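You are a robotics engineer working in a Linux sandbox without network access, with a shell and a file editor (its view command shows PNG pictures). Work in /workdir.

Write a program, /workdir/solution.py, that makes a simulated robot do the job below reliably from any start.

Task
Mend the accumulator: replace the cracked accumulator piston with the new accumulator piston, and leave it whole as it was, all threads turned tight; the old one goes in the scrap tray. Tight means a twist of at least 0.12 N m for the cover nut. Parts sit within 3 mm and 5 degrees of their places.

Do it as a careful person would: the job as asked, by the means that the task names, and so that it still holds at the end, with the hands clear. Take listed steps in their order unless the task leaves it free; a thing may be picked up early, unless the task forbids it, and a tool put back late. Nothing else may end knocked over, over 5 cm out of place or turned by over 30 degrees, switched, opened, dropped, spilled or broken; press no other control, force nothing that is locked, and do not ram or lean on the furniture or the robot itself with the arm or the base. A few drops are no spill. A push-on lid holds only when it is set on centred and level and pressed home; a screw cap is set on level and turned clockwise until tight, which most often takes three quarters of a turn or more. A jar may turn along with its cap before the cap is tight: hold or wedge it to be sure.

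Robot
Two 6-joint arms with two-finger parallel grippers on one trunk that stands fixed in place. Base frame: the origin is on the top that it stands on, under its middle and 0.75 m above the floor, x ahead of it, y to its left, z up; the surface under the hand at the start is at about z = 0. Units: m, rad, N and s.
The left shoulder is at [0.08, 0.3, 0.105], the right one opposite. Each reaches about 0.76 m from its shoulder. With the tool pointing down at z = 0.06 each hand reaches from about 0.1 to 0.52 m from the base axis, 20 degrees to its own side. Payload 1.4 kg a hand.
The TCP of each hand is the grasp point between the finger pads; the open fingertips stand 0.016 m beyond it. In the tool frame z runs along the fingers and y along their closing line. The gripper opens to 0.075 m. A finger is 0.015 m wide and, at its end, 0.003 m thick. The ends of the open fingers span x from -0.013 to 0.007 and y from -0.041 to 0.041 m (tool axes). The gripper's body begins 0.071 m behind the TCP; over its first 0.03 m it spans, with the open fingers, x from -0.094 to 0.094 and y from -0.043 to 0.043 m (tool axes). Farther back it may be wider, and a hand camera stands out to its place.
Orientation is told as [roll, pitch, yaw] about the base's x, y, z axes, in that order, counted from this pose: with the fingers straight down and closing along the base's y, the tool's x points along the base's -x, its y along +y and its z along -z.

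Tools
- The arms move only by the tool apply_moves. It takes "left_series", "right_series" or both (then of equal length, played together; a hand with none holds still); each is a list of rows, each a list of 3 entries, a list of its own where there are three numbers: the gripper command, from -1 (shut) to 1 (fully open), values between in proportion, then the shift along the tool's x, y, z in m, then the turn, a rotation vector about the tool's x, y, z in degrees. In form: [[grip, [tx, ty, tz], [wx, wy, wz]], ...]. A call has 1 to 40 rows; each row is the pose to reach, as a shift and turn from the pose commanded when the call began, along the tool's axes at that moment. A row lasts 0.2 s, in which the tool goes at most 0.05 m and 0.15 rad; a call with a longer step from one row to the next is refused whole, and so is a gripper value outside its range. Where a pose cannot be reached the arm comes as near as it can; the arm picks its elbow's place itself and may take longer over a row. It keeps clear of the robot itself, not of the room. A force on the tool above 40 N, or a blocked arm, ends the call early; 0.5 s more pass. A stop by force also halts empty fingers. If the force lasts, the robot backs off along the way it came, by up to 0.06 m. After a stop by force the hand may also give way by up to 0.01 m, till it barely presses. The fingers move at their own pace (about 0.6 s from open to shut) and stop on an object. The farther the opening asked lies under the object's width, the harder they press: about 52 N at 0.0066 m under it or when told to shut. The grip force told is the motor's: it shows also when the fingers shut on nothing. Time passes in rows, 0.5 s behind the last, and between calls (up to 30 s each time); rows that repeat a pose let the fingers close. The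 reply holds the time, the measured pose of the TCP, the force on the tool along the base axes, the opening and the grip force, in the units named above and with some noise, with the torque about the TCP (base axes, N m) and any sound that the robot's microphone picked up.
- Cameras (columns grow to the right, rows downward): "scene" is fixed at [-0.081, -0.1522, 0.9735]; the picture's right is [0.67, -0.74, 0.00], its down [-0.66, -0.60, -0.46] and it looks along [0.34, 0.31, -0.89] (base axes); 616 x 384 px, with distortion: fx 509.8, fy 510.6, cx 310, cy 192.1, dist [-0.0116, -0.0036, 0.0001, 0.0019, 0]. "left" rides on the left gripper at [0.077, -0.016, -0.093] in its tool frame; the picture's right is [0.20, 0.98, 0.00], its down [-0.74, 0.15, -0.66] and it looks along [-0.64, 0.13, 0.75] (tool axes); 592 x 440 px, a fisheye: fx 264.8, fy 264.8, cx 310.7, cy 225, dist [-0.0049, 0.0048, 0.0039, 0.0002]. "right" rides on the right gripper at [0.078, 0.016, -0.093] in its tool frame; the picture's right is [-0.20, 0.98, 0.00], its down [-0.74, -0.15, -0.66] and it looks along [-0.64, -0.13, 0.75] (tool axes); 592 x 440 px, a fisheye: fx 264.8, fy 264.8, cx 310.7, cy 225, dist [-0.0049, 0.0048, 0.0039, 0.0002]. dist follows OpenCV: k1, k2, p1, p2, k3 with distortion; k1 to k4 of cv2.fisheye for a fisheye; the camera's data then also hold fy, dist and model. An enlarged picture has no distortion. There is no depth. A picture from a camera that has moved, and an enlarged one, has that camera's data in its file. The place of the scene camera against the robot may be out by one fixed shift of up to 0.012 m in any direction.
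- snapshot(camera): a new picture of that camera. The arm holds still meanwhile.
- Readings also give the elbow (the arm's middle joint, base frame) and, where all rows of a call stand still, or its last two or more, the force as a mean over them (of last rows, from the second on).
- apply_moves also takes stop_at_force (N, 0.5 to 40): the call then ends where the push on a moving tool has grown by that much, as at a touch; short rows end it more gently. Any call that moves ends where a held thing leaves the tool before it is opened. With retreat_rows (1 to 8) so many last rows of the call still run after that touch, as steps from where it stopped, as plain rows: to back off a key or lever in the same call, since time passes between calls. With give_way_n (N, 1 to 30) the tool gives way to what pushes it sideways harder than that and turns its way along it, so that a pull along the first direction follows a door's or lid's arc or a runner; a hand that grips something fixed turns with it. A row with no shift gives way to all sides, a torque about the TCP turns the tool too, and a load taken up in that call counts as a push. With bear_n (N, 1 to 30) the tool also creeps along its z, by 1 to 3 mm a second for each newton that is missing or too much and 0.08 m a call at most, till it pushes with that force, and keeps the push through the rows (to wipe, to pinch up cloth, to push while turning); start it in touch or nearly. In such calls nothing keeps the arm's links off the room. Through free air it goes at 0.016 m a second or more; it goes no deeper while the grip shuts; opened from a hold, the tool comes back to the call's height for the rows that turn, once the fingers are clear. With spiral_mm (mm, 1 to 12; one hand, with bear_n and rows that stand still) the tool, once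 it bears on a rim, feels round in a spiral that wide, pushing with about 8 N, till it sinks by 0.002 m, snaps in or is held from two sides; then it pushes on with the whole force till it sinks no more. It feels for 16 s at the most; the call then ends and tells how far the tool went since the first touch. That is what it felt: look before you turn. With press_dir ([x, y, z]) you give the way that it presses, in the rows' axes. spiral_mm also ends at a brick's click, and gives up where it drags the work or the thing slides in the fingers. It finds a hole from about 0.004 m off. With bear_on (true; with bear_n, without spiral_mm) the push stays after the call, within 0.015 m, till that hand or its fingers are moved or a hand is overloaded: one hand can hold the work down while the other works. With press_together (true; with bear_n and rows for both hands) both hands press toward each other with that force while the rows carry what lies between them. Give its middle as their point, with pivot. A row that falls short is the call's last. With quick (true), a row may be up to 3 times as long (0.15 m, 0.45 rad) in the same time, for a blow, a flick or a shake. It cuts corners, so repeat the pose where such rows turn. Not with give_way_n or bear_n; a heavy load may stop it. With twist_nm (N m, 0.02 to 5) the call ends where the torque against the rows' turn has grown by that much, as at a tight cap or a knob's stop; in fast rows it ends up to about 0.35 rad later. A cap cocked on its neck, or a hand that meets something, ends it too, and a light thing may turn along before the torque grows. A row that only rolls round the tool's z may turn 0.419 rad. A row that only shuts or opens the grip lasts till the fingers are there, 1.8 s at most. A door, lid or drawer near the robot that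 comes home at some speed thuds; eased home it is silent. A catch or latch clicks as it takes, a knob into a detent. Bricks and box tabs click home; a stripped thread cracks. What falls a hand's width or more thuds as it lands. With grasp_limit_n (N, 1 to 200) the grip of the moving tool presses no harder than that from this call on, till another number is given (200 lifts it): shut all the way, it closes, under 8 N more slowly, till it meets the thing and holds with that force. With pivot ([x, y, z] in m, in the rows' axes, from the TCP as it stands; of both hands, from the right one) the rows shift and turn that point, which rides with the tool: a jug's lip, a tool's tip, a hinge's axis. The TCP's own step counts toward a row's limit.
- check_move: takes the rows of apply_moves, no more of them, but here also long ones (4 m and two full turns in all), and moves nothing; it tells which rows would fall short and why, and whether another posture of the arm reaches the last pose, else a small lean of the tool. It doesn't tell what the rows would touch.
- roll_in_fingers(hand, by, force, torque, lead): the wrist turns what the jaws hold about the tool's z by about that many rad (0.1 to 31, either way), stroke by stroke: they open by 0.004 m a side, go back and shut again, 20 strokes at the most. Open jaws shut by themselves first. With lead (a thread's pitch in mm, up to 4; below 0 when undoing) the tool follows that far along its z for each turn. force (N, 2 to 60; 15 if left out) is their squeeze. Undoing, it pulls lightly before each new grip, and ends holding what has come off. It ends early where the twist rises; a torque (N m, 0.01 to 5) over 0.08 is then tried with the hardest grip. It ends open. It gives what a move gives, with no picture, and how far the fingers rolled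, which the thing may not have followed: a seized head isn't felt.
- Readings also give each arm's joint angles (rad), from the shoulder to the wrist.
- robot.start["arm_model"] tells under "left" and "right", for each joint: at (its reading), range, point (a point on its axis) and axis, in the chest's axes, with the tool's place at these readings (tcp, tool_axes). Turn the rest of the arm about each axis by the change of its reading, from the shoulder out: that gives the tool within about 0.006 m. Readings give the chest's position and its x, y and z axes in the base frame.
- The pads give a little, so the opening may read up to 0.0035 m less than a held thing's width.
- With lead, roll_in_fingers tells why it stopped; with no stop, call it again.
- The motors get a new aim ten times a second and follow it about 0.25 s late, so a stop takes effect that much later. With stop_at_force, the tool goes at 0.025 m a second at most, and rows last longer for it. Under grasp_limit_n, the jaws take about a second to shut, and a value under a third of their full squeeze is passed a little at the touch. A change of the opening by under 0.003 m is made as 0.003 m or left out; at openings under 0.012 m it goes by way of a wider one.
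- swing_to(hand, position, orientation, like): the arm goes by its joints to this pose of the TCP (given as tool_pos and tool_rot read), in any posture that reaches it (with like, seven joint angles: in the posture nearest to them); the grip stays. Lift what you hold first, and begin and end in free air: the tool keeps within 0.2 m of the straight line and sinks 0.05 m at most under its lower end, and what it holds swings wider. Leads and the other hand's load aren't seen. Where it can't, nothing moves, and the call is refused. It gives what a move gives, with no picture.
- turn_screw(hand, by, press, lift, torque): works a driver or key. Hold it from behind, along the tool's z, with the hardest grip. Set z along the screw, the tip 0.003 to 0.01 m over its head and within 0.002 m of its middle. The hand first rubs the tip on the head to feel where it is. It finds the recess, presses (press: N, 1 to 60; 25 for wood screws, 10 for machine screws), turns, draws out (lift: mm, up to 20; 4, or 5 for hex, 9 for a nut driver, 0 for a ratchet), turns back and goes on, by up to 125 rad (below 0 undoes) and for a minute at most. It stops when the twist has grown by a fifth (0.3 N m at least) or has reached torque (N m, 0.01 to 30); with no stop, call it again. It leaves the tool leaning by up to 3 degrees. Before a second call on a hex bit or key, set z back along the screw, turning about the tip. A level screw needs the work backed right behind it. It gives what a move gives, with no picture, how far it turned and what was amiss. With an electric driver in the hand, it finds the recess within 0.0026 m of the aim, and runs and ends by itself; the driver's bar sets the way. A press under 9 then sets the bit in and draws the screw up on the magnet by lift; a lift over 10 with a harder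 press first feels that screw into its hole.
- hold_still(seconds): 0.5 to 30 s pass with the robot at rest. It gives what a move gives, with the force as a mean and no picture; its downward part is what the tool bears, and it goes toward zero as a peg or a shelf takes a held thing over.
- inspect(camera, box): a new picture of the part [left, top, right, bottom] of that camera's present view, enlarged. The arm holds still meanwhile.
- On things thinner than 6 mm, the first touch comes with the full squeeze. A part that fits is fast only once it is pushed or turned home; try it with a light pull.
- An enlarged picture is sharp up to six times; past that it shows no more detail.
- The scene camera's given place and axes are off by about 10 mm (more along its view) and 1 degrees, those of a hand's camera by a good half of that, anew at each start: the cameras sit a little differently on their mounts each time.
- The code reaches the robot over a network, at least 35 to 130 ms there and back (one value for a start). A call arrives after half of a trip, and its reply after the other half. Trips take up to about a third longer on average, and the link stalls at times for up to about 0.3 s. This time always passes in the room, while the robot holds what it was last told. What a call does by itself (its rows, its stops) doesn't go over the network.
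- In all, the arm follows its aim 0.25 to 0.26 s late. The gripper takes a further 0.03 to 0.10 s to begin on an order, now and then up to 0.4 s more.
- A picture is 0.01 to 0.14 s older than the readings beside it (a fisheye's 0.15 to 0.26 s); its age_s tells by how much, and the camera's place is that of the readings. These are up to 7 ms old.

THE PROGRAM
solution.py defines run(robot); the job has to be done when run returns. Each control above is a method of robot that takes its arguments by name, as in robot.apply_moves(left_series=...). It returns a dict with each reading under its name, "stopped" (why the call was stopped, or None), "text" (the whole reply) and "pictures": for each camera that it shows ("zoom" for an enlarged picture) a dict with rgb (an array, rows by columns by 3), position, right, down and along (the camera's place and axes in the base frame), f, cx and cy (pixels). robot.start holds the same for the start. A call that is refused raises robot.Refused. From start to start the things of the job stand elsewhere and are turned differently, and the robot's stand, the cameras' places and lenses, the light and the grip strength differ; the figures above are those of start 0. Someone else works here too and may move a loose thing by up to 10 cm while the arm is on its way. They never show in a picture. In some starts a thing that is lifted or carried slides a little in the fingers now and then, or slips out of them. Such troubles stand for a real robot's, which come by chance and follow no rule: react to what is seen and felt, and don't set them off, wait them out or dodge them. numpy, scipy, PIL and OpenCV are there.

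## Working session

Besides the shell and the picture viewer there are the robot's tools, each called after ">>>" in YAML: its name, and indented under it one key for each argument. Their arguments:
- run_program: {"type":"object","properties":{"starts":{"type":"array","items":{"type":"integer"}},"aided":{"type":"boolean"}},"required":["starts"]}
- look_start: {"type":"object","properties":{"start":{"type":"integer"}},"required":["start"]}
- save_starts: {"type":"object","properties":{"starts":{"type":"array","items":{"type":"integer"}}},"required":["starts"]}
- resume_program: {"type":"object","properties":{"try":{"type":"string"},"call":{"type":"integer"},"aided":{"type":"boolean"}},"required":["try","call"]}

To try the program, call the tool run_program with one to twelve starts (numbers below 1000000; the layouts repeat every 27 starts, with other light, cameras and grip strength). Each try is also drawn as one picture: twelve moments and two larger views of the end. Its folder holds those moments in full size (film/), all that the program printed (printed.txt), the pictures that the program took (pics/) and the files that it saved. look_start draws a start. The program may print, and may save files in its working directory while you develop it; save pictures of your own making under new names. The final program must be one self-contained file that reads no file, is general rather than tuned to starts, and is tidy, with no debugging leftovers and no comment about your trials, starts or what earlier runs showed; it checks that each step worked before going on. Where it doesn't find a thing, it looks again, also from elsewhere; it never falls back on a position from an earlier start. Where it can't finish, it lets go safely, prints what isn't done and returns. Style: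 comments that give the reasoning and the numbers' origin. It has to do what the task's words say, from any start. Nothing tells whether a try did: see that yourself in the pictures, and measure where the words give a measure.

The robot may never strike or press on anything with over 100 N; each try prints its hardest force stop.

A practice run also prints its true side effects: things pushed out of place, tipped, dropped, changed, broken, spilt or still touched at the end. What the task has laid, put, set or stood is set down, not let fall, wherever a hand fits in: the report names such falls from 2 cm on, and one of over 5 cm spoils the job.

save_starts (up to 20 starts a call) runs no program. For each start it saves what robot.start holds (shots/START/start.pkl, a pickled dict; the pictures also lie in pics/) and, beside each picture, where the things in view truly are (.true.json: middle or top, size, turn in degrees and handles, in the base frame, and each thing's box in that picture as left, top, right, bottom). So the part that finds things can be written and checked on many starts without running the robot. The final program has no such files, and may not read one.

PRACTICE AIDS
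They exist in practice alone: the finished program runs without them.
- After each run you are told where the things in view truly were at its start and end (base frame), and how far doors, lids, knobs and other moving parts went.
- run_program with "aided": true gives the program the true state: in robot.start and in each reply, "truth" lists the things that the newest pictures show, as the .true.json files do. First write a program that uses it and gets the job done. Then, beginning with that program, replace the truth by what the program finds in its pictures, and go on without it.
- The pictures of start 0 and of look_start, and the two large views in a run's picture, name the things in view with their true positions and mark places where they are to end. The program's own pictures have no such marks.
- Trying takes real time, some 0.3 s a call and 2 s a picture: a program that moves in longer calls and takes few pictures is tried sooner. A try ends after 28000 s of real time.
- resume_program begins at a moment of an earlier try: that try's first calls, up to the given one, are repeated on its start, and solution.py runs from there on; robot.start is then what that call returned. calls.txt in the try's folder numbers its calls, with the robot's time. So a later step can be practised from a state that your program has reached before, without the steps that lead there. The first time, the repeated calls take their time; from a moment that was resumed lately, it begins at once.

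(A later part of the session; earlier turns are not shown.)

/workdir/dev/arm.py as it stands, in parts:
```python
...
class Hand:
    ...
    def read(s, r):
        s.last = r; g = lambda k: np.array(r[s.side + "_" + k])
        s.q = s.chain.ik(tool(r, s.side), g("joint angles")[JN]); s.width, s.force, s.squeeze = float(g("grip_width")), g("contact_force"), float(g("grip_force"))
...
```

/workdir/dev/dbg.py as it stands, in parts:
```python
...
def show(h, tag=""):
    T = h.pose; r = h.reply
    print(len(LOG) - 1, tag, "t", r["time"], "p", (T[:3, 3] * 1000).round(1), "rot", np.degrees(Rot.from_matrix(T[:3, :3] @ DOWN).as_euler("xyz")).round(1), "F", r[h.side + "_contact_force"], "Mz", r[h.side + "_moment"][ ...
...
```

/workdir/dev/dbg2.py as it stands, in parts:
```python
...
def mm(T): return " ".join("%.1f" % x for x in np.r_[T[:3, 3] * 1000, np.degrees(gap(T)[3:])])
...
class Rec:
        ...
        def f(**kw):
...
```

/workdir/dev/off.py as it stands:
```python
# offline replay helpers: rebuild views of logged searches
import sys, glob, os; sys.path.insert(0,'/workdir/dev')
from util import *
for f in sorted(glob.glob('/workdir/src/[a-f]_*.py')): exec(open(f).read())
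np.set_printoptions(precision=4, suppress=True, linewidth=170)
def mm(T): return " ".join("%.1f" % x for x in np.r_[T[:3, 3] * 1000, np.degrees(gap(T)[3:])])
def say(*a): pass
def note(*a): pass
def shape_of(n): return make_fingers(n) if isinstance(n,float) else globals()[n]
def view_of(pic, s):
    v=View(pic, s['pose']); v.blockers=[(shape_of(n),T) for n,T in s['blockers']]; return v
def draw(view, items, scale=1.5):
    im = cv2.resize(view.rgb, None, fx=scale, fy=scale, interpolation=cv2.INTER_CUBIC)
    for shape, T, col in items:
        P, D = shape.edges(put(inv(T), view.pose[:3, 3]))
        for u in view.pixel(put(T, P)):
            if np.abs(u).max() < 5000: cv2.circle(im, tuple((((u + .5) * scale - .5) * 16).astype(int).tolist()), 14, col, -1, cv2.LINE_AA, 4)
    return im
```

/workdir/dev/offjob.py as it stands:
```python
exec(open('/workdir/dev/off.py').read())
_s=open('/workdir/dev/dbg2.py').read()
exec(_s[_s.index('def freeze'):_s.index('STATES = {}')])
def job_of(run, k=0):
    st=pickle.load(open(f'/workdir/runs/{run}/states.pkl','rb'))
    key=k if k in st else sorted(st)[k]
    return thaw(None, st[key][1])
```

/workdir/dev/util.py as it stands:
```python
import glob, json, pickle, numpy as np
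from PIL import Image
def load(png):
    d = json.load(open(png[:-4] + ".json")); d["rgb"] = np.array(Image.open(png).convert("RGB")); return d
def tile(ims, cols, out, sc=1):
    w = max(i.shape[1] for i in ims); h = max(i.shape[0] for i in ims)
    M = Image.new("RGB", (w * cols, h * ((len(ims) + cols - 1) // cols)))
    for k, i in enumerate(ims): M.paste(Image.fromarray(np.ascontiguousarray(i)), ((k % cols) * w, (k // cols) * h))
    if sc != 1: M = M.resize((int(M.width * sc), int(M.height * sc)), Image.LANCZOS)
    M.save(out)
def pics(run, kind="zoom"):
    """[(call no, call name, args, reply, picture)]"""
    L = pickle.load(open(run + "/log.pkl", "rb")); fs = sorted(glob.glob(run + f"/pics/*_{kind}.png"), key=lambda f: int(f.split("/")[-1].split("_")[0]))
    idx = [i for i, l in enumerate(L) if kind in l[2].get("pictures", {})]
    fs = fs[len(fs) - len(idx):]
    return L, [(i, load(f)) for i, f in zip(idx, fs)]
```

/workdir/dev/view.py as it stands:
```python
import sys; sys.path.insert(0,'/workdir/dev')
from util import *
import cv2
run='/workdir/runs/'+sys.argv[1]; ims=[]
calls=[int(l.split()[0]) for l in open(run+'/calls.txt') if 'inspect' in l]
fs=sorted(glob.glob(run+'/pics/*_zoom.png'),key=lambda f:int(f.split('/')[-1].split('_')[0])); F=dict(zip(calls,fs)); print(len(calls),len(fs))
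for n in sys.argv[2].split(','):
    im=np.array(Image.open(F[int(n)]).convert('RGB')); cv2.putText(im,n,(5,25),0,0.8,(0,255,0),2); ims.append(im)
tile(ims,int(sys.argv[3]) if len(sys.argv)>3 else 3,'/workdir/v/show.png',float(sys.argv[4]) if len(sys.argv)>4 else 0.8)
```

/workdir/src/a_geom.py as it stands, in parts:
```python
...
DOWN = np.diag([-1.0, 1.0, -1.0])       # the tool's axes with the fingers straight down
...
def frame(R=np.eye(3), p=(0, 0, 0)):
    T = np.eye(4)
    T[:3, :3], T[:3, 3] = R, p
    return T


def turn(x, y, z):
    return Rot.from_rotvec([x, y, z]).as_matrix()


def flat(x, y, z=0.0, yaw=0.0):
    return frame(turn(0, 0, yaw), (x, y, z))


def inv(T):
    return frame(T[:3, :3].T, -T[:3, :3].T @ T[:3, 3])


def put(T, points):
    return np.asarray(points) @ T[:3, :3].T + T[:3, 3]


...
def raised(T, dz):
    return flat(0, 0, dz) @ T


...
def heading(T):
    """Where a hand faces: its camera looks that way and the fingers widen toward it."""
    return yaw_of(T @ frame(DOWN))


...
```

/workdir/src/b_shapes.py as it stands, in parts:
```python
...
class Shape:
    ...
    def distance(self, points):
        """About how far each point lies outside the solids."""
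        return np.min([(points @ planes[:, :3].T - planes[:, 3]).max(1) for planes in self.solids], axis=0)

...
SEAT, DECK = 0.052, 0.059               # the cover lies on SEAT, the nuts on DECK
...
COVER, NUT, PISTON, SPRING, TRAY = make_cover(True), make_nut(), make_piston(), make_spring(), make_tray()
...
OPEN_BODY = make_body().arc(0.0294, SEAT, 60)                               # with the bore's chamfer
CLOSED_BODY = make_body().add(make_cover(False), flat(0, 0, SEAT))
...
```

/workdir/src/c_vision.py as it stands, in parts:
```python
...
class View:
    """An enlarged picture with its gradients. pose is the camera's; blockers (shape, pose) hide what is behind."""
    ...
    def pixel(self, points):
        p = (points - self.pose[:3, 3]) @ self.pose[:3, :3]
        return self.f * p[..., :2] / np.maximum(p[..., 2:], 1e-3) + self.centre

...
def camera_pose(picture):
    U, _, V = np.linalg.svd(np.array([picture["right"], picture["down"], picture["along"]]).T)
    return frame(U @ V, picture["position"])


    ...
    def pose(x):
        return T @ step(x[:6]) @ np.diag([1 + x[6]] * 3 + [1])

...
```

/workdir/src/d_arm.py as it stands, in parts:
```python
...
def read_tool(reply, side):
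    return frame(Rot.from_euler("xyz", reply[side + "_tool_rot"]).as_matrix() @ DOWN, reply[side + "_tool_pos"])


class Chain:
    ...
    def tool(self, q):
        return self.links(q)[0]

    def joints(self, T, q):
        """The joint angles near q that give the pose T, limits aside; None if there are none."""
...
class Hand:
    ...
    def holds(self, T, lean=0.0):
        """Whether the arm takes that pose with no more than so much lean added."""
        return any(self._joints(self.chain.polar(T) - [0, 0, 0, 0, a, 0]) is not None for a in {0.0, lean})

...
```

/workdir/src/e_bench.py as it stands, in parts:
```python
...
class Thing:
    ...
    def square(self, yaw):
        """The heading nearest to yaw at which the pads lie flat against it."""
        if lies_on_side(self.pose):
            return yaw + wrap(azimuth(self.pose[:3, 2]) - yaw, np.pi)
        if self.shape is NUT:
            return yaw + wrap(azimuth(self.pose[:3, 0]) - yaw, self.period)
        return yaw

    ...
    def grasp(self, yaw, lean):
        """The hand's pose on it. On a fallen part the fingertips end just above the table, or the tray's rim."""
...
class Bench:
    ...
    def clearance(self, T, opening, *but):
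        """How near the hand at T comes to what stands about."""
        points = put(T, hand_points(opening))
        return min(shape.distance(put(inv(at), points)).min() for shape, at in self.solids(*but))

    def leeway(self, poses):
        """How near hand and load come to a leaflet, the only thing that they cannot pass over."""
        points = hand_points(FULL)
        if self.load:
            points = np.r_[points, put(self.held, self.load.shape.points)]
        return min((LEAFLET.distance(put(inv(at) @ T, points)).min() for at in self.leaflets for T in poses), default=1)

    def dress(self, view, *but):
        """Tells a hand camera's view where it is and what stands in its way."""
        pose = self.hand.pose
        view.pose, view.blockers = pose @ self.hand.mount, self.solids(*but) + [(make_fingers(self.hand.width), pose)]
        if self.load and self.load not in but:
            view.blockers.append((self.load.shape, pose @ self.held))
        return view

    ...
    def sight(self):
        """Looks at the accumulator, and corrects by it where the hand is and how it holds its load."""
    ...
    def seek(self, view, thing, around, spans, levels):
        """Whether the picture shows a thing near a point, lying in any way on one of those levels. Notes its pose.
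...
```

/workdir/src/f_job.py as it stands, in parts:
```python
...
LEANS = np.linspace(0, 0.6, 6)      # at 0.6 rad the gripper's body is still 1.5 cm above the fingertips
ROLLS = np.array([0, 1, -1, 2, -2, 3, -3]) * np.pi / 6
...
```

View /workdir/v/show.png

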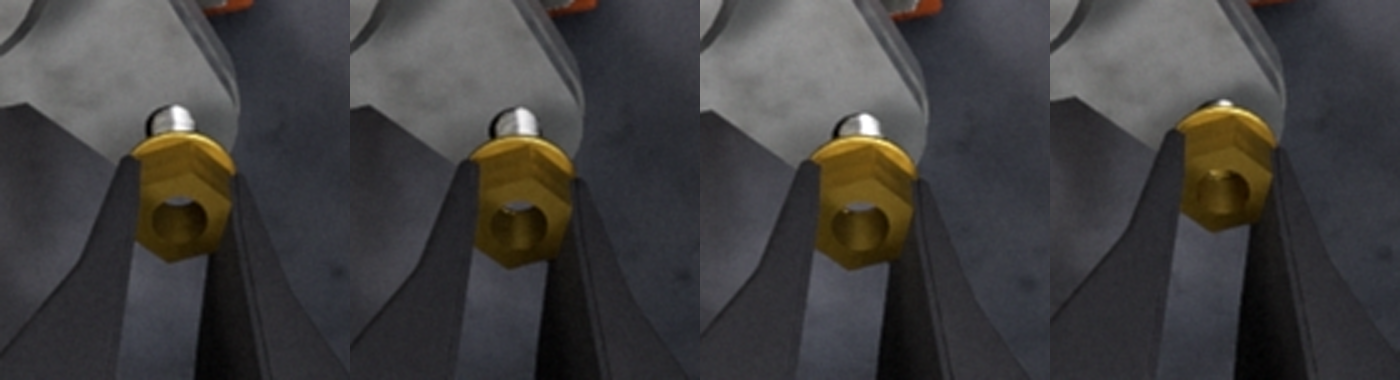

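>>> run_program:
  starts: [202,207]
  aided: true

```text
start 202: the program ran to its end; ended at 1623 s after 995 calls; force stops 0; side effects: none; picture: runs/057_start202/film.png
truly, at the start (base frame, m): new accumulator piston middle [0.281, 0.302, 0.022], turned -60.0 degrees; accumulator cover middle [0.298, 0.18, 0.067], turned -90.0 degrees; cover nut middle [0.338, 0.18, 0.065], turned -90.0 degrees; cover nut middle [0.258, 0.226, 0.065], turned -90.0 degrees; cover nut middle [0.259, 0.134, 0.065], turned -90.0 degrees; scrap tray top [0.37, 0.0, 0.004], turned -90.0 degrees; pump cover middle [0.36, -0.25, 0.012], turned -90.0 degrees; leaflet middle [0.567, 0.271, 0.133], turned -86.0 degrees; outer rotor middle [0.25, -0.275, 0.006], turned -90.0 degrees; pump dowel middle [0.405, -0.455, 0.017], turned -90.0 degrees; pump body middle [0.285, -0.42, 0.018], turned -90.0 degrees; pump dowel middle [0.405, -0.495, 0.017], turned -90.0 degrees; leaflet middle [0.614, -0.42, 0.133], turned -90.0 degrees; pump screw middle [0.405, -0.535, 0.014], turned -90.0 degrees; pump screw middle [0.405, -0.575, 0.014], turned -90.0 degrees; scrap tray middle [0.37, 0.0, 0.014], turned -90.0 degrees
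truly, at the end (base frame, m): new accumulator piston middle [0.285, 0.18, 0.05], turned -90.0 degrees; accumulator cover middle [0.298, 0.18, 0.067], turned -90.0 degrees; cover nut middle [0.338, 0.18, 0.064], turned 77.0 degrees; cover nut middle [0.259, 0.226, 0.064], turned 80.0 degrees; cover nut middle [0.259, 0.134, 0.064], turned 57.0 degrees; cracked accumulator piston middle [0.374, -0.003, 0.026], turned -106.0 degrees; scrap tray top [0.37, 0.0, 0.004], turned -90.0 degrees; pump body middle [0.285, -0.42, 0.018], turned -90.0 degrees; outer rotor middle [0.25, -0.275, 0.006], turned -90.0 degrees; pump dowel middle [0.405, -0.455, 0.017], turned -90.0 degrees; pump cover middle [0.36, -0.25, 0.012], turned -90.0 degrees; pump dowel middle [0.405, -0.495, 0.017], turned -90.0 degrees; cross screwdriver middle [0.29, -0.645, 0.015], turned -110.0 degrees; leaflet middle [0.567, 0.271, 0.133], turned -86.0 degrees; inner rotor middle [0.415, 0.7, 0.028], turned -92.0 degrees; leaflet middle [0.614, -0.42, 0.133], turned -90.0 degrees
The accumulator is mended and the cracked piston is in the scrap tray.

start 207: the program ran to its end; ended at 2093 s after 1426 calls; force stops 0; side effects: none; picture: runs/057_start207/film.png
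truly, at the start (base frame, m): new accumulator piston middle [0.188, 0.009, 0.022], turned -141.0 degrees; accumulator cover middle [0.198, 0.18, 0.067], turned -90.0 degrees; cover nut middle [0.238, 0.18, 0.065], turned -90.0 degrees; cover nut middle [0.158, 0.226, 0.065], turned -90.0 degrees; cover nut middle [0.159, 0.134, 0.065], turned -90.0 degrees; scrap tray top [0.301, 0.101, 0.004], turned -93.0 degrees; leaflet middle [0.514, -0.42, 0.133], turned -90.0 degrees; pump cover middle [0.26, -0.25, 0.012], turned -90.0 degrees; pump dowel middle [0.305, -0.455, 0.017], turned -90.0 degrees; scrap tray middle [0.301, 0.101, 0.014], turned -93.0 degrees; leaflet middle [0.518, 0.083, 0.133], turned -91.0 degrees; pump dowel middle [0.305, -0.495, 0.017], turned -90.0 degrees; pump body middle [0.185, -0.42, 0.018], turned -90.0 degrees; outer rotor middle [0.15, -0.275, 0.006], turned -90.0 degrees; pump screw middle [0.305, -0.535, 0.014], turned -90.0 degrees; pump screw middle [0.305, -0.575, 0.014], turned -90.0 degrees
truly, at the end (base frame, m): accumulator cover middle [0.198, 0.18, 0.067], turned -90.0 degrees; cover nut middle [0.238, 0.18, 0.064], turned 65.0 degrees; cover nut middle [0.158, 0.226, 0.064], turned 67.0 degrees; cover nut middle [0.159, 0.134, 0.064], turned 46.0 degrees; cracked accumulator piston middle [0.301, 0.102, 0.026], turned -87.0 degrees; scrap tray top [0.301, 0.101, 0.004], turned -93.0 degrees; pump body middle [0.185, -0.42, 0.018], turned -90.0 degrees; pump dowel middle [0.305, -0.455, 0.017], turned -90.0 degrees; pump dowel middle [0.305, -0.495, 0.017], turned -90.0 degrees; pump screw middle [0.305, -0.535, 0.014], turned -90.0 degrees; outer rotor middle [0.15, -0.275, 0.006], turned -90.0 degrees; pump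 cover middle [0.26, -0.25, 0.012], turned -90.0 degrees; pump screw middle [0.305, -0.575, 0.014], turned -90.0 degrees; leaflet middle [0.514, -0.42, 0.133], turned -90.0 degrees; cross screwdriver middle [0.19, -0.645, 0.015], turned -110.0 degrees; inner rotor middle [0.315, 0.7, 0.028], turned -92.0 degrees
The accumulator is mended and the cracked piston is in the scrap tray.
```

```bash
cd /workdir; cat > dev/t_202.py <<'E'
exec(open('/workdir/dev/offjob.py').read())
run='runs/056_start202'
calls=[int(l.split()[0]) for l in open(run+'/calls.txt') if 'inspect' in l]
fs=sorted(glob.glob(run+'/pics/*_zoom.png'),key=lambda f:int(f.split('/')[-1].split('_')[0])); F=dict(zip(calls,fs))
st=pickle.load(open('runs/057_start202/states.pkl','rb')); k=[k for k,v in st.items() if v[0]=='put cover nut'][4]; print(k)
job=job_of('057_start202',k); hand=job.hand; nut=job.load; print(mm(job.held@frame(DOWN)))
given=None
L=pickle.load(open('runs/057_start202/log.pkl','rb'))
s0=L[0][2]; given=inv(read_tool(s0,'left'))@camera_pose(s0['pictures']['left'])
ims=[]
for n in (752,756,759,765,768):
    p=load(F[n]); tool=camera_pose(p)@inv(given); q=hand.chain.joints(tool,hand.q)
    hand.q=q; hand.width=0.014
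    v=View(p,hand.pose@hand.mount); v.cast=np.median(hand.casts,axis=0)
    hand.look=lambda *a: v
    job.sight()
    foot=hand.pose@job.held; seat=job.base@nut.seat
    d=turn(0,0,-heading(hand.pose))@(foot[:3,3]-seat[:3,3]+(0,0,DECK))
    print(n,'read z %.1f'%(tool[2,3]*1000),'hand',mm(hand.pose@frame(DOWN)),'| held',mm(job.held@frame(DOWN)),'| foot',(d*1000).round(1))
    job.dress(v); im=draw(v,[(NUT,foot,(0,255,0)),(CLOSED_BODY,job.base,(255,0,0))],3); c=(v.pixel(seat[:3,3]+(0,0,0.015))*3).astype(int); ims.append(im[c[1]-170:c[1]+170,c[0]-150:c[0]+150])
tile(ims,5,'v/show.png')
E
python3 dev/t_202.py; awk '$1>=745 && $1<=800' runs/057_start202/trace.txt | grep -v leeway | cut -c1-110 | head -50
```

```text
743
1.2 0.0 19.5 0.8 -0.5 -119.8
752 read z 117.8 hand 250.2 229.9 118.2 -0.4 1.2 68.3 | held 1.5 0.0 18.9 1.4 -0.6 -120.8 | foot [-1.3  0.5 99.3]
756 read z 95.3 hand 250.2 230.8 95.3 -0.6 1.3 68.2 | held 1.1 0.1 19.7 0.9 -0.4 -120.2 | foot [-0.1  0.7 75.6]
759 read z 95.9 hand 250.9 230.0 96.6 -0.6 1.0 68.3 | held 1.1 0.1 19.8 1.0 -0.5 -120.5 | foot [-0.5 -0.2 76.8]
765 read z 95.8 hand 251.0 229.3 96.0 -0.9 1.1 68.4 | held 1.1 0.1 19.7 1.0 -0.7 -119.4 | foot [-1.2 -0.6 76.2]
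768 read z 90.0 hand 250.2 230.1 89.6 -0.9 0.3 68.0 | held 1.7 -0.0 18.9 0.9 -0.7 -120.1 | foot [-1.2  0.2 70.7]
747          true cover nut [258, 225, 104] 98.0 1
747       sight 0.78/0.97 -0.1 -0.3 -1.1 -0.0 -0.0 0.1
747       held cover nut 0.58/0.82 1.4 0.4 18.8 1.2 -0.2 -120.5
751          true cover nut [260, 224, 85] 98.0 1
751       sight 0.77/0.92 0.2 -0.1 0.1 -0.0 0.0 -0.1
751       held cover nut 0.64/0.85 1.3 0.4 19.0 1.2 -0.2 -120.0
751    off [ 1.  -0.2  2. ]
755          true cover nut [258, 224, 83] 98.0 1
755       sight 0.74/0.92 0.1 -0.3 0.0 -0.0 -0.0 0.0
755       held cover nut 0.61/0.85 1.8 0.3 18.3 1.0 -0.3 -120.5
755    off [-0.9 -0.9  0.8]
759          true cover nut [258, 226, 82] 98.0 1
759       sight 0.78/0.92 -0.5 0.6 -0.3 0.0 0.1 0.0
759       held cover nut 0.57/0.86 1.4 0.4 18.9 1.0 -0.0 -120.6
759    off [-0.9  1.1 -1.1]
760    entered to 5.2 [1.0, 2.3, 1.8]
762          true cover nut [258, 226, 72] 98.0 0
762       sight 0.76/0.92 0.0 -1.4 0.6 -0.2 -0.0 -0.1
762       held cover nut 0.48/0.85 0.7 0.4 20.2 0.7 -0.0 -120.7
762    above its seat -3.4 [1.1, 1.6, 5.5]
766          true cover nut [259, 226, 71] -81.0 0
766       sight 0.76/0.92 0.7 1.3 -1.0 0.2 0.0 0.0
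766       seat cover nut 0.74/1.00 -0.1 0.1 6.9 -0.0 0.0 8.5
767    down [ 0.6 -0.6  0.2]
769    shut cover nut 0.014 51.4
773          true cover nut [259, 226, 71] 98.0 0
773       sight 0.77/0.92 -0.2 -0.2 0.3 0.0 -0.1 0.0
773       seat cover nut 0.74/1.00 -0.1 0.1 6.4 -0.0 0.0 8.5
774    down [-0.2 -0.  -0.5]
776    shut cover nut 0.014 49.8
780          true cover nut [259, 226, 70] -82.0 0
780       sight 0.76/0.92 0.0 0.4 0.4 -0.0 0.0 0.1
780       seat cover nut 0.75/1.00 -0.0 0.1 5.7 -0.0 0.0 8.6
781    down [-0.3 -0.2 -0.6]
783    shut cover nut 0.014 50.1
787          true cover nut [259, 226, 70] 98.0 0
787       sight 0.77/0.92 0.4 0.1 -0.7 -0.0 0.0 0.0
787       seat cover nut 0.73/1.00 -0.0 0.1 5.0 -0.0 0.0 8.1
788    down [-0.7 -0.1  0.3]
790    shut cover nut 0.014 50.4
794          true cover nut [258, 226, 69] -83.0 0
794       sight 0.76/0.92 -0.8 -0.4 0.3 -0.1 0.0 -0.1
794       seat cover nut 0.65/1.00 -0.1 0.1 4.6 -0.0 0.0 8.1
795    down [ 0.3  1.4 -0.1]
797    shut cover nut 0.014 53.2
```

View /workdir/v/show.png

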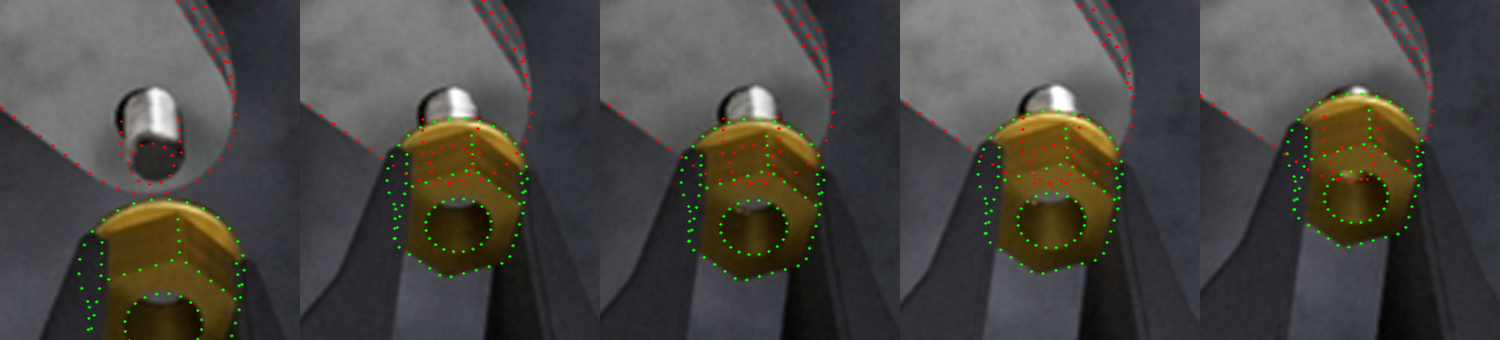

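```bash
cd /workdir; python3 - <<'E'
import glob,numpy as np,pickle,collections
rows=collections.defaultdict(list); seq=[]
for run in sorted(glob.glob('runs/04[45]_*')+glob.glob('runs/05[1257]_*')):
    try: L=[l.split() for l in open(run+'/trace.txt')]; log=pickle.load(open(run+'/log.pkl','rb'))
    except Exception: continue
    cur=None
    for j,l in enumerate(L):
        if len(l)>2 and l[1]=='==': cur=' '.join(l[2:-2])
        if len(l)>2 and l[1]=='entered': ent=float(l[3])
        if len(l)>2 and l[1]=='above':
            key={'put cover nut':'cover nut','put cover':'accumulator cover','put spring':'narrow','put new piston':'new acc'}[cur]
            r=log[int(l[0])][2]; p=np.array(r['left_tool_pos'])
            ts=[t for t in r.get('truth',[]) if key in t['name'] and 'centre' in t]
            t=min(ts,key=lambda t:np.linalg.norm(np.array(t['centre'])-p)) if ts else None
            nxt=[float(m[7]) for m in L[j:j+40] if len(m)>7 and m[1]=='seat' and m[3]=='nut'][:3] if cur=='put cover nut' else []
            rows[cur].append((float(l[4]),ent,t and round(t['centre'][2]*1000),t and t['tilt'],run[5:],l[0],nxt))
for k,v in rows.items():
    v.sort(key=lambda x:x[0]); a=np.array([x[0] for x in v]); print(k,len(v),'above pct',np.percentile(a,[0,5,50,95,100]).round(1),'truth z',collections.Counter(x[2] for x in v))
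    for x in v[-7:]: print('    ',x)
    print('   lowest entered',[x[:4] for x in sorted(v,key=lambda x:x[1])[:6]])
n=np.array([x[6] for x in rows['put cover nut'] if len(x[6])==3]); print(np.percentile(n,[0,5,50,95,100],axis=0).round(1))
E
```

```text
Traceback (most recent call last):
  File "<stdin>", line 12, in <module>
KeyError: 'left_tool_pos'
```

```bash
cd /workdir; cat > dev/t_above.py <<'E'
import glob,numpy as np,pickle,collections,sys
rows=collections.defaultdict(list); seq=[]
for run in sys.argv[1:]:
    try: L=[l.split() for l in open(run+'/trace.txt')]; log=pickle.load(open(run+'/log.pkl','rb'))
    except Exception: continue
    cur=None
    for j,l in enumerate(L):
        if len(l)>2 and l[1]=='==': cur=' '.join(l[2:-2])
        if len(l)>2 and l[1]=='entered': ent=float(l[3])
        if len(l)>2 and l[1]=='above':
            key={'put cover nut':'cover nut','put cover':'accumulator cover','put spring':'narrow','put new piston':'new acc'}[cur]
            i=int(l[0]); r=log[i][2]; p=np.array(log[i-1][2]['left_tool_pos'] if 'left_tool_pos' in log[i-1][2] else log[i-2][2]['left_tool_pos'])
            ts=[t for t in r.get('truth',[]) if key in t['name'] and 'centre' in t]
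            t=min(ts,key=lambda t:np.linalg.norm(np.array(t['centre'])-p)) if ts else None
            nxt=[float(m[7]) for m in L[j:j+40] if len(m)>7 and m[1]=='seat' and m[3]=='nut'][:3] if cur=='put cover nut' else []
            rows[cur].append((float(l[4]),ent,t and round(t['centre'][2]*1000),t and t['tilt'],run[5:],l[0],nxt))
for k,v in rows.items():
    v.sort(key=lambda x:x[0]); a=np.array([x[0] for x in v]); print(k,len(v),'above pct',np.percentile(a,[0,5,50,95,100]).round(1),'truth z',collections.Counter(x[2] for x in v))
    for x in v[-7:]: print('    ',x)
    print('   lowest entered',[x[:4] for x in sorted(v,key=lambda x:x[1])[:6]])
n=np.array([x[6] for x in rows['put cover nut'] if len(x[6])==3]); print(np.percentile(n,[0,5,50,95,100],axis=0).round(1))
E
python3 dev/t_above.py runs/04[45]_* runs/05[1257]_*
```

```text
put new piston 59 above pct [-1.1 -1.  -0.6 -0.3 -0.2] truth z Counter({50: 59})
     (-0.4, 5.1, 50, 0, '045_start90', '540', [])
     (-0.4, 5.9, 50, 0, '051_start111', '501', [])
     (-0.4, 4.9, 50, 1, '052_start122', '518', [])
     (-0.3, 3.8, 50, 1, '045_start34', '505', [])
     (-0.3, 3.5, 50, 1, '051_start113', '706', [])
     (-0.3, 7.7, 50, 0, '051_start117', '528', [])
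     (-0.2, 5.0, 50, 1, '051_start114', '501', [])
   lowest entered [(-0.5, 2.7, 50, 1), (-0.7, 3.5, 50, 0), (-0.3, 3.5, 50, 1), (-0.6, 3.7, 50, 1), (-0.5, 3.8, 50, 0), (-0.3, 3.8, 50, 1)]
put spring 67 above pct [-3.7 -2.5  0.7  4.   4.9] truth z Counter({61: 64, 62: 3})
     (2.9, 6.8, 61, 1, '052_start127', '639', [])
     (3.0, 4.6, 61, 0, '051_start107', '527', [])
     (3.9, 5.4, 61, 1, '045_start49', '545', [])
     (4.0, 4.4, 61, 0, '051_start107', '538', [])
     (4.1, 4.0, 61, 1, '044_start51', '554', [])
     (4.1, 4.0, 61, 1, '055_start138', '547', [])
     (4.9, 5.4, 61, 1, '044_start30', '553', [])
   lowest entered [(0.5, 3.2, 61, 1), (0.9, 3.2, 61, 1), (-2.2, 3.7, 61, 1), (1.4, 3.8, 61, 1), (4.1, 4.0, 61, 1), (4.1, 4.0, 61, 1)]
put cover 59 above pct [-0.2 -0.1  0.1  0.3  0.3] truth z Counter({67: 59})
     (0.3, 3.5, 67, 0, '044_start30', '601', [])
     (0.3, 5.0, 67, 0, '045_start45', '767', [])
     (0.3, 5.0, 67, 0, '051_start108', '587', [])
     (0.3, 5.5, 67, 0, '052_start121', '604', [])
     (0.3, 4.7, 67, 0, '052_start127', '697', [])
     (0.3, 5.4, 67, 0, '055_start138', '580', [])
     (0.3, 4.5, 67, 0, '057_start202', '593', [])
   lowest entered [(0.2, 3.1, 67, 0), (-0.1, 3.2, 67, 0), (0.0, 3.4, 67, 0), (0.3, 3.5, 67, 0), (-0.0, 4.3, 67, 0), (0.1, 4.3, 67, 0)]
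put cover nut 177 above pct [-4.2 -3.1 -1.6 -0.3  0.8] truth z Counter({72: 171, 64: 3, 74: 2, 73: 1})
     (-0.1, 5.6, 72, 0, '051_start109', '707', [7.1, 6.3, 6.2])
     (-0.1, 4.4, 72, 0, '055_start131', '949', [8.1, 7.5, 6.8])
     (0.1, 5.6, 72, 0, '045_start33', '769', [7.8, 7.1, 6.7])
     (0.1, 4.2, 72, 0, '052_start122', '868', [7.6, 7.0, 6.2])
     (0.2, 4.6, 74, 1, '045_start106', '641', [6.8, 6.0, 5.3])
     (0.7, 4.2, 72, 0, '045_start106', '763', [7.6, 6.9, 6.2])
     (0.8, 4.9, 74, 2, '052_start126', '990', [7.1, 6.3, 7.3])
   lowest entered [(-1.8, 2.5, 72, 0), (-3.2, 2.6, 72, 0), (-1.4, 2.6, 72, 0), (-0.4, 2.6, 72, 0), (-2.1, 2.9, 72, 0), (-1.5, 3.1, 72, 0)]
[[5.2 4.3 4.3]
 [6.  5.5 4.8]
 [7.1 6.5 5.9]
 [8.  7.4 6.9]
 [8.4 7.7 7.3]]
```

```bash
cd /workdir; cat > dev/t_202b.py <<'E'
exec(open('/workdir/dev/offjob.py').read())
run='runs/056_start202'
calls=[int(l.split()[0]) for l in open(run+'/calls.txt') if 'inspect' in l]
fs=sorted(glob.glob(run+'/pics/*_zoom.png'),key=lambda f:int(f.split('/')[-1].split('_')[0])); F=dict(zip(calls,fs))
job=job_of('057_start202',743); hand=job.hand; nut=job.load; job.load=None
L=pickle.load(open('runs/057_start202/log.pkl','rb')); s0=L[0][2]; given=inv(read_tool(s0,'left'))@camera_pose(s0['pictures']['left'])
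def note(tag,r,T): print('  ',tag,'%.2f'%r,mm(T))
def view(n,w):
    p=load(F[n]); hand.q=hand.chain.joints(camera_pose(p)@inv(given),hand.q); hand.width=w
    v=View(p,hand.pose@hand.mount); v.cast=np.median(hand.casts,axis=0); hand.look=lambda *a: v; return v
view(779,0.028); job.sight()
nut.pose=job.base@nut.seat; v=view(782,0.028)
print(job.seek(v,nut,nut.centre,(0.02,0.12),(0,)),'base',mm(job.base),'centre',nut.centre,'axis',nut.pose[:3,2])
bearing=hand.chain.bearing(nut.centre)
for yaw,lean in product(sorted({round(nut.square(bearing+r),6) for r in ROLLS}),(0.6,0,-0.6)):
    T=nut.grasp(yaw,lean); print('roll %.0f lean %.1f room %.1f / %.1f holds %s leeway %.3f'%(np.degrees(yaw-bearing),lean,job.clearance(T,0.036,nut)*1000,job.clearance(T,0.026,nut)*1000,hand.holds(raised(T,0.012)),job.leeway([T])))
E
python3 dev/t_202b.py; python3 - <<'E'
import re
L=[l.split() for l in open('/workdir/runs/056_start207/calls.txt')]
ins=[int(l[0]) for l in L if 'inspect' in l]; print([i for i in ins if 690<i<830])
E
grep -E "^[0-9]+ == " runs/057_start207/trace.txt | sed -n 11,20p
```

```text
   sight 0.79 0.4 0.3 0.1 -0.6 0.4 -0.1
   spot cover nut 20 0.29 271.6 249.9 0.6 -0.0 0.0 -0.1
   spot cover nut 120 0.47 271.4 256.6 -0.0 0.0 -0.0 -3.8
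   spot cover nut 20 0.15 268.1 249.2 10.4 38.6 -175.8 -0.1
   spot cover nut 120 0.40 275.5 250.2 11.5 7.9 179.8 -0.1
   spot cover nut 20 0.39 276.8 245.3 10.6 127.8 -53.9 -100.4
   spot cover nut 120 0.72 278.4 251.8 10.1 129.0 -44.4 -96.0
True base 277.2 183.6 0.0 0.0 0.0 0.6 centre [0.2732 0.2525 0.0084] axis [-0.9389  0.1257 -0.3204]
roll -175 lean 0.6 room -2.8 / -2.8 holds True leeway 0.060
roll -175 lean 0.0 room -2.3 / 0.2 holds True leeway 0.119
roll -175 lean -0.6 room -2.7 / -2.7 holds True leeway 0.151
roll 5 lean 0.6 room 0.3 / 2.1 holds True leeway 0.151
roll 5 lean 0.0 room -4.1 / -4.1 holds True leeway 0.119
roll 5 lean -0.6 room -2.7 / -1.8 holds True leeway 0.060
[691, 700, 701, 704, 708, 710, 719, 723, 727, 729, 732, 736, 739, 743, 745, 754, 758, 762, 766, 769, 773, 775, 778, 781, 789, 791, 797, 799, 803, 806, 810, 813, 817, 819, 826]
683 == take cracked piston t 1014.1
695 == put cracked piston t 1033.4
712 == take new piston t 1053.7
731 == put new piston t 1080.3
747 == take spring t 1102.8
763 == put spring t 1127.2
781 == take cover t 1153.2
797 == put cover t 1177.7
809 == take cover nut t 1193.7
822 == put cover nut t 1213.5
```

```bash
cd /workdir; cat > dev/t_cover.py <<'E'
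exec(open('/workdir/dev/offjob.py').read())
job=job_of('057_start202',743); hand=job.hand; nut=job.load; job.load=None
rng=np.random.default_rng(0)
thing={'nut':nut,'spring':job.spring}[sys.argv[1]]; thing.fitted=False
if thing is job.spring: job.cover.pose=None; nut.pose=None; job.nuts[0].pose=None
import collections; C=collections.defaultdict(lambda:np.zeros(5))
def room(T,op): return job.clearance(T,op,thing)
def ok(T): return hand.holds(raised(T,0.012))
n=0
while n<300:
    r,a=rng.uniform(0.045,0.11),rng.uniform(0,2*np.pi); p=np.array([r*np.cos(a),r*np.sin(a)])
    onplate=abs(p[0])<0.045 and abs(p[1])<0.05
    lying=rng.random()<0.6
    thing.pose=job.base@flat(*p,0.005*onplate+0.0003,rng.uniform(0,6.28))@(thing.falls[-1] if lying else np.eye(4))
    if OPEN_BODY.distance(put(inv(job.base)@thing.pose,thing.shape.points)).min()<0: continue
    n+=1; b=hand.chain.bearing(thing.centre)
    sq={round(thing.square(b+x),6) for x in ROLLS}; leans=(0.6,-0.6,0) if lying else LEANS
    t1=any(room(T,thing.opening+0.008)>0.002 and ok(T) for T in (thing.grasp(y,l) for y,l in product(sq,leans)))
    def ext(T): 
        y=put(inv(T)@thing.pose,thing.shape.points)[:,1]; return 2*np.abs(y).max()+0.006
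    al=np.linspace(-0.6,0.6,5)
    t2=t1 or any(room(T,ext(T))>0.001 and ok(T) for T in (thing.grasp(y,l) for y,l in product(sq,al)))
    ys=b+np.arange(-7,8)*np.pi/12
    t3=t2 or any(room(T,ext(T))>0.001 and ok(T) for T in (thing.grasp(y,l) for y,l in product(ys,al)))
    t4=t3 or any(room(T,ext(T))>0.001 and ok(T) for T in (thing.grasp(y,l)@flat(dx,0) for y,l,dx in product(ys,al,(-0.005,0.005))))
    C[(lying,int((r-0.045)/0.013))]+=[1,t1,t2,t3,t4]
for k in sorted(C): print(k,'r>=%.0f'%(45+13*k[1]),C[k])
E
python3 dev/t_cover.py nut > v/a.txt & python3 dev/t_cover.py spring > v/b.txt; wait; cat v/a.txt v/b.txt
```

```text
(False, 0) r>=45 [14.  1.  6. 11. 12.]
(False, 1) r>=58 [20. 10. 19. 20. 20.]
(False, 2) r>=71 [31. 31. 31. 31. 31.]
(False, 3) r>=84 [28. 28. 28. 28. 28.]
(False, 4) r>=97 [35. 35. 35. 35. 35.]
(True, 0) r>=45 [12.  0.  1.  9. 12.]
(True, 1) r>=58 [22. 10. 16. 22. 22.]
(True, 2) r>=71 [42. 29. 39. 42. 42.]
(True, 3) r>=84 [49. 48. 49. 49. 49.]
(True, 4) r>=97 [47. 45. 47. 47. 47.]
(False, 0) r>=45 [5. 3. 5. 5. 5.]
(False, 1) r>=58 [17. 17. 17. 17. 17.]
(False, 2) r>=71 [33. 33. 33. 33. 33.]
(False, 3) r>=84 [32. 32. 32. 32. 32.]
(False, 4) r>=97 [38. 38. 38. 38. 38.]
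(True, 0) r>=45 [10.  2.  2. 10. 10.]
(True, 1) r>=58 [17.  6. 12. 17. 17.]
(True, 2) r>=71 [43. 24. 41. 43. 43.]
(True, 3) r>=84 [54. 43. 54. 54. 54.]
(True, 4) r>=97 [51. 49. 51. 51. 51.]
```

```bash
cd /workdir; python3 dev/view.py 056_start207 769,773,775,778,781,789,791,797 4 0.6; awk '$1>=763 && $1<=781' runs/057_start207/trace.txt | grep -v leeway | cut -c1-110
```

```text
243 243
763 == put spring t 1127.2
766          true narrow spring [186, 179, 112] -90.0 1
766       sight 0.77/0.89 1.7 -0.4 -0.6 0.1 -0.4 -0.1
766       held spring 0.58/0.71 0.1 0.3 28.1 -1.4 1.1 -41.2
770          true narrow spring [187, 179, 90] -91.0 2
770       sight 0.78/0.86 0.1 -0.5 0.2 -0.0 0.0 0.1
770       held spring 0.61/0.73 -0.1 0.2 28.6 -1.5 1.5 -41.2
770    off [ 0.8 -0.1 -0.1]
772          true narrow spring [187, 180, 90] -91.0 2
772       sight 0.79/0.86 -0.1 -0.7 -0.1 -0.0 -0.0 -0.0
772       held spring 0.63/0.72 0.0 0.2 28.4 -1.0 1.6 -41.2
772    off [0.4 0.9 0.3]
774          true narrow spring [186, 178, 90] -90.0 2
774       sight 0.78/0.87 -0.0 0.5 -0.1 -0.0 -0.1 -0.1
774       held spring 0.63/0.72 -0.1 0.2 28.6 -1.0 1.6 -41.2
774    off [-0.  -1.   0.3]
775    entered to 6.3 [3.4, -2.5, 0.9]
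777          true narrow spring [184, 181, 61] -91.0 2
777       sight 0.76/0.85 -0.5 -0.6 0.1 -0.2 0.3 0.1
777       held spring 0.52/0.56 0.4 0.0 28.7 -1.2 2.4 -41.2
777    above its seat 1.2 [2.2, -1.4, 8.9]
781          true narrow spring [184, 181, 61] -90.0 0
781       sight 0.79/0.88 -1.4 1.4 0.4 0.2 0.2 -0.1
781       seat spring 0.57/0.78 -0.1 0.2 -1.4 -0.1 -0.0 0.0
781 == take cover t 1153.2
```

View /workdir/v/show.png

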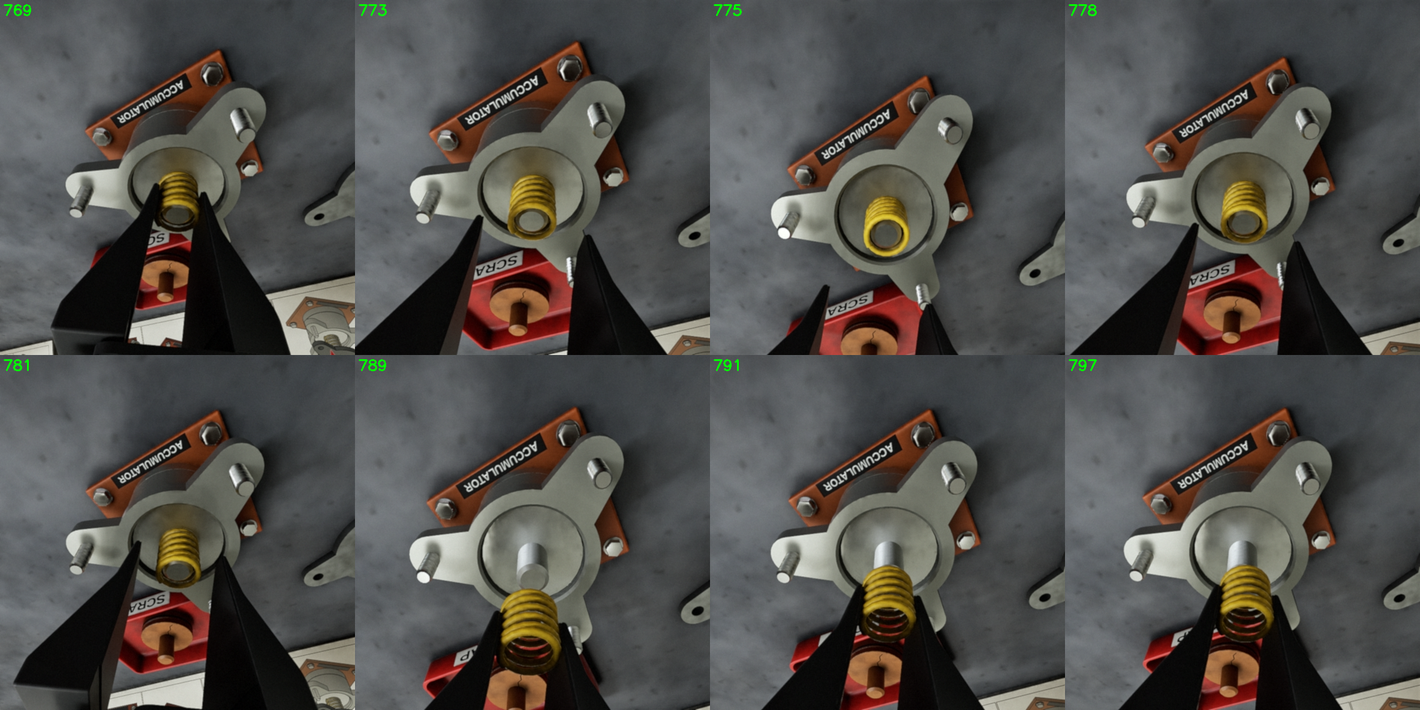

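```bash
cd /workdir; ls; wc -l src/*.py; cat mk3.sh mkfinal.sh
```

```text
dev
kin.py
mk.sh
mk2.sh
mk3.sh
mkfinal.sh
mont.py
pics
runs
shots
solution.py
src
src_025
src_029
src_037
src_044
src_045
src_051
src_055
src_old
start0
summ.py
v
  102 src/a_geom.py
  227 src/b_shapes.py
  220 src/c_vision.py
  272 src/d_arm.py
  350 src/e_bench.py
  618 src/f_job.py
 1789 total
#!/bin/bash
# mk3.sh [exp.py] [run call]   development build
cd /workdir; { cat src/[a-z]_*.py dev/dbg2.py
if [ -n "$2" ]; then python3 -c "
import base64,zlib,sys,pickle
d=pickle.load(open('runs/$2/states.pkl','rb'))[$3]; print('# '+d[0]); print('import base64,zlib; CALL0 = $3; STATE = zlib.decompress(base64.b64decode(%r))'%base64.b64encode(zlib.compress(d[1])).decode())"; fi
if [ -n "$1" ]; then cat "$1"; fi; } > solution.py; python3 -c "import ast;ast.parse(open('solution.py').read())"; python3 -m pyflakes solution.py 2>/dev/null | head
#!/bin/bash
# final build: the sources without the development lines
cd /workdir; cat src/[a-z]_*.py | grep -v '#D$' > solution.py
python3 -c "import ast;ast.parse(open('solution.py').read())"; python3 -m pyflakes solution.py 2>/dev/null | head
awk 'length > 120 {print FILENAME": "FNR": "length}' solution.py; wc -l solution.py
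```

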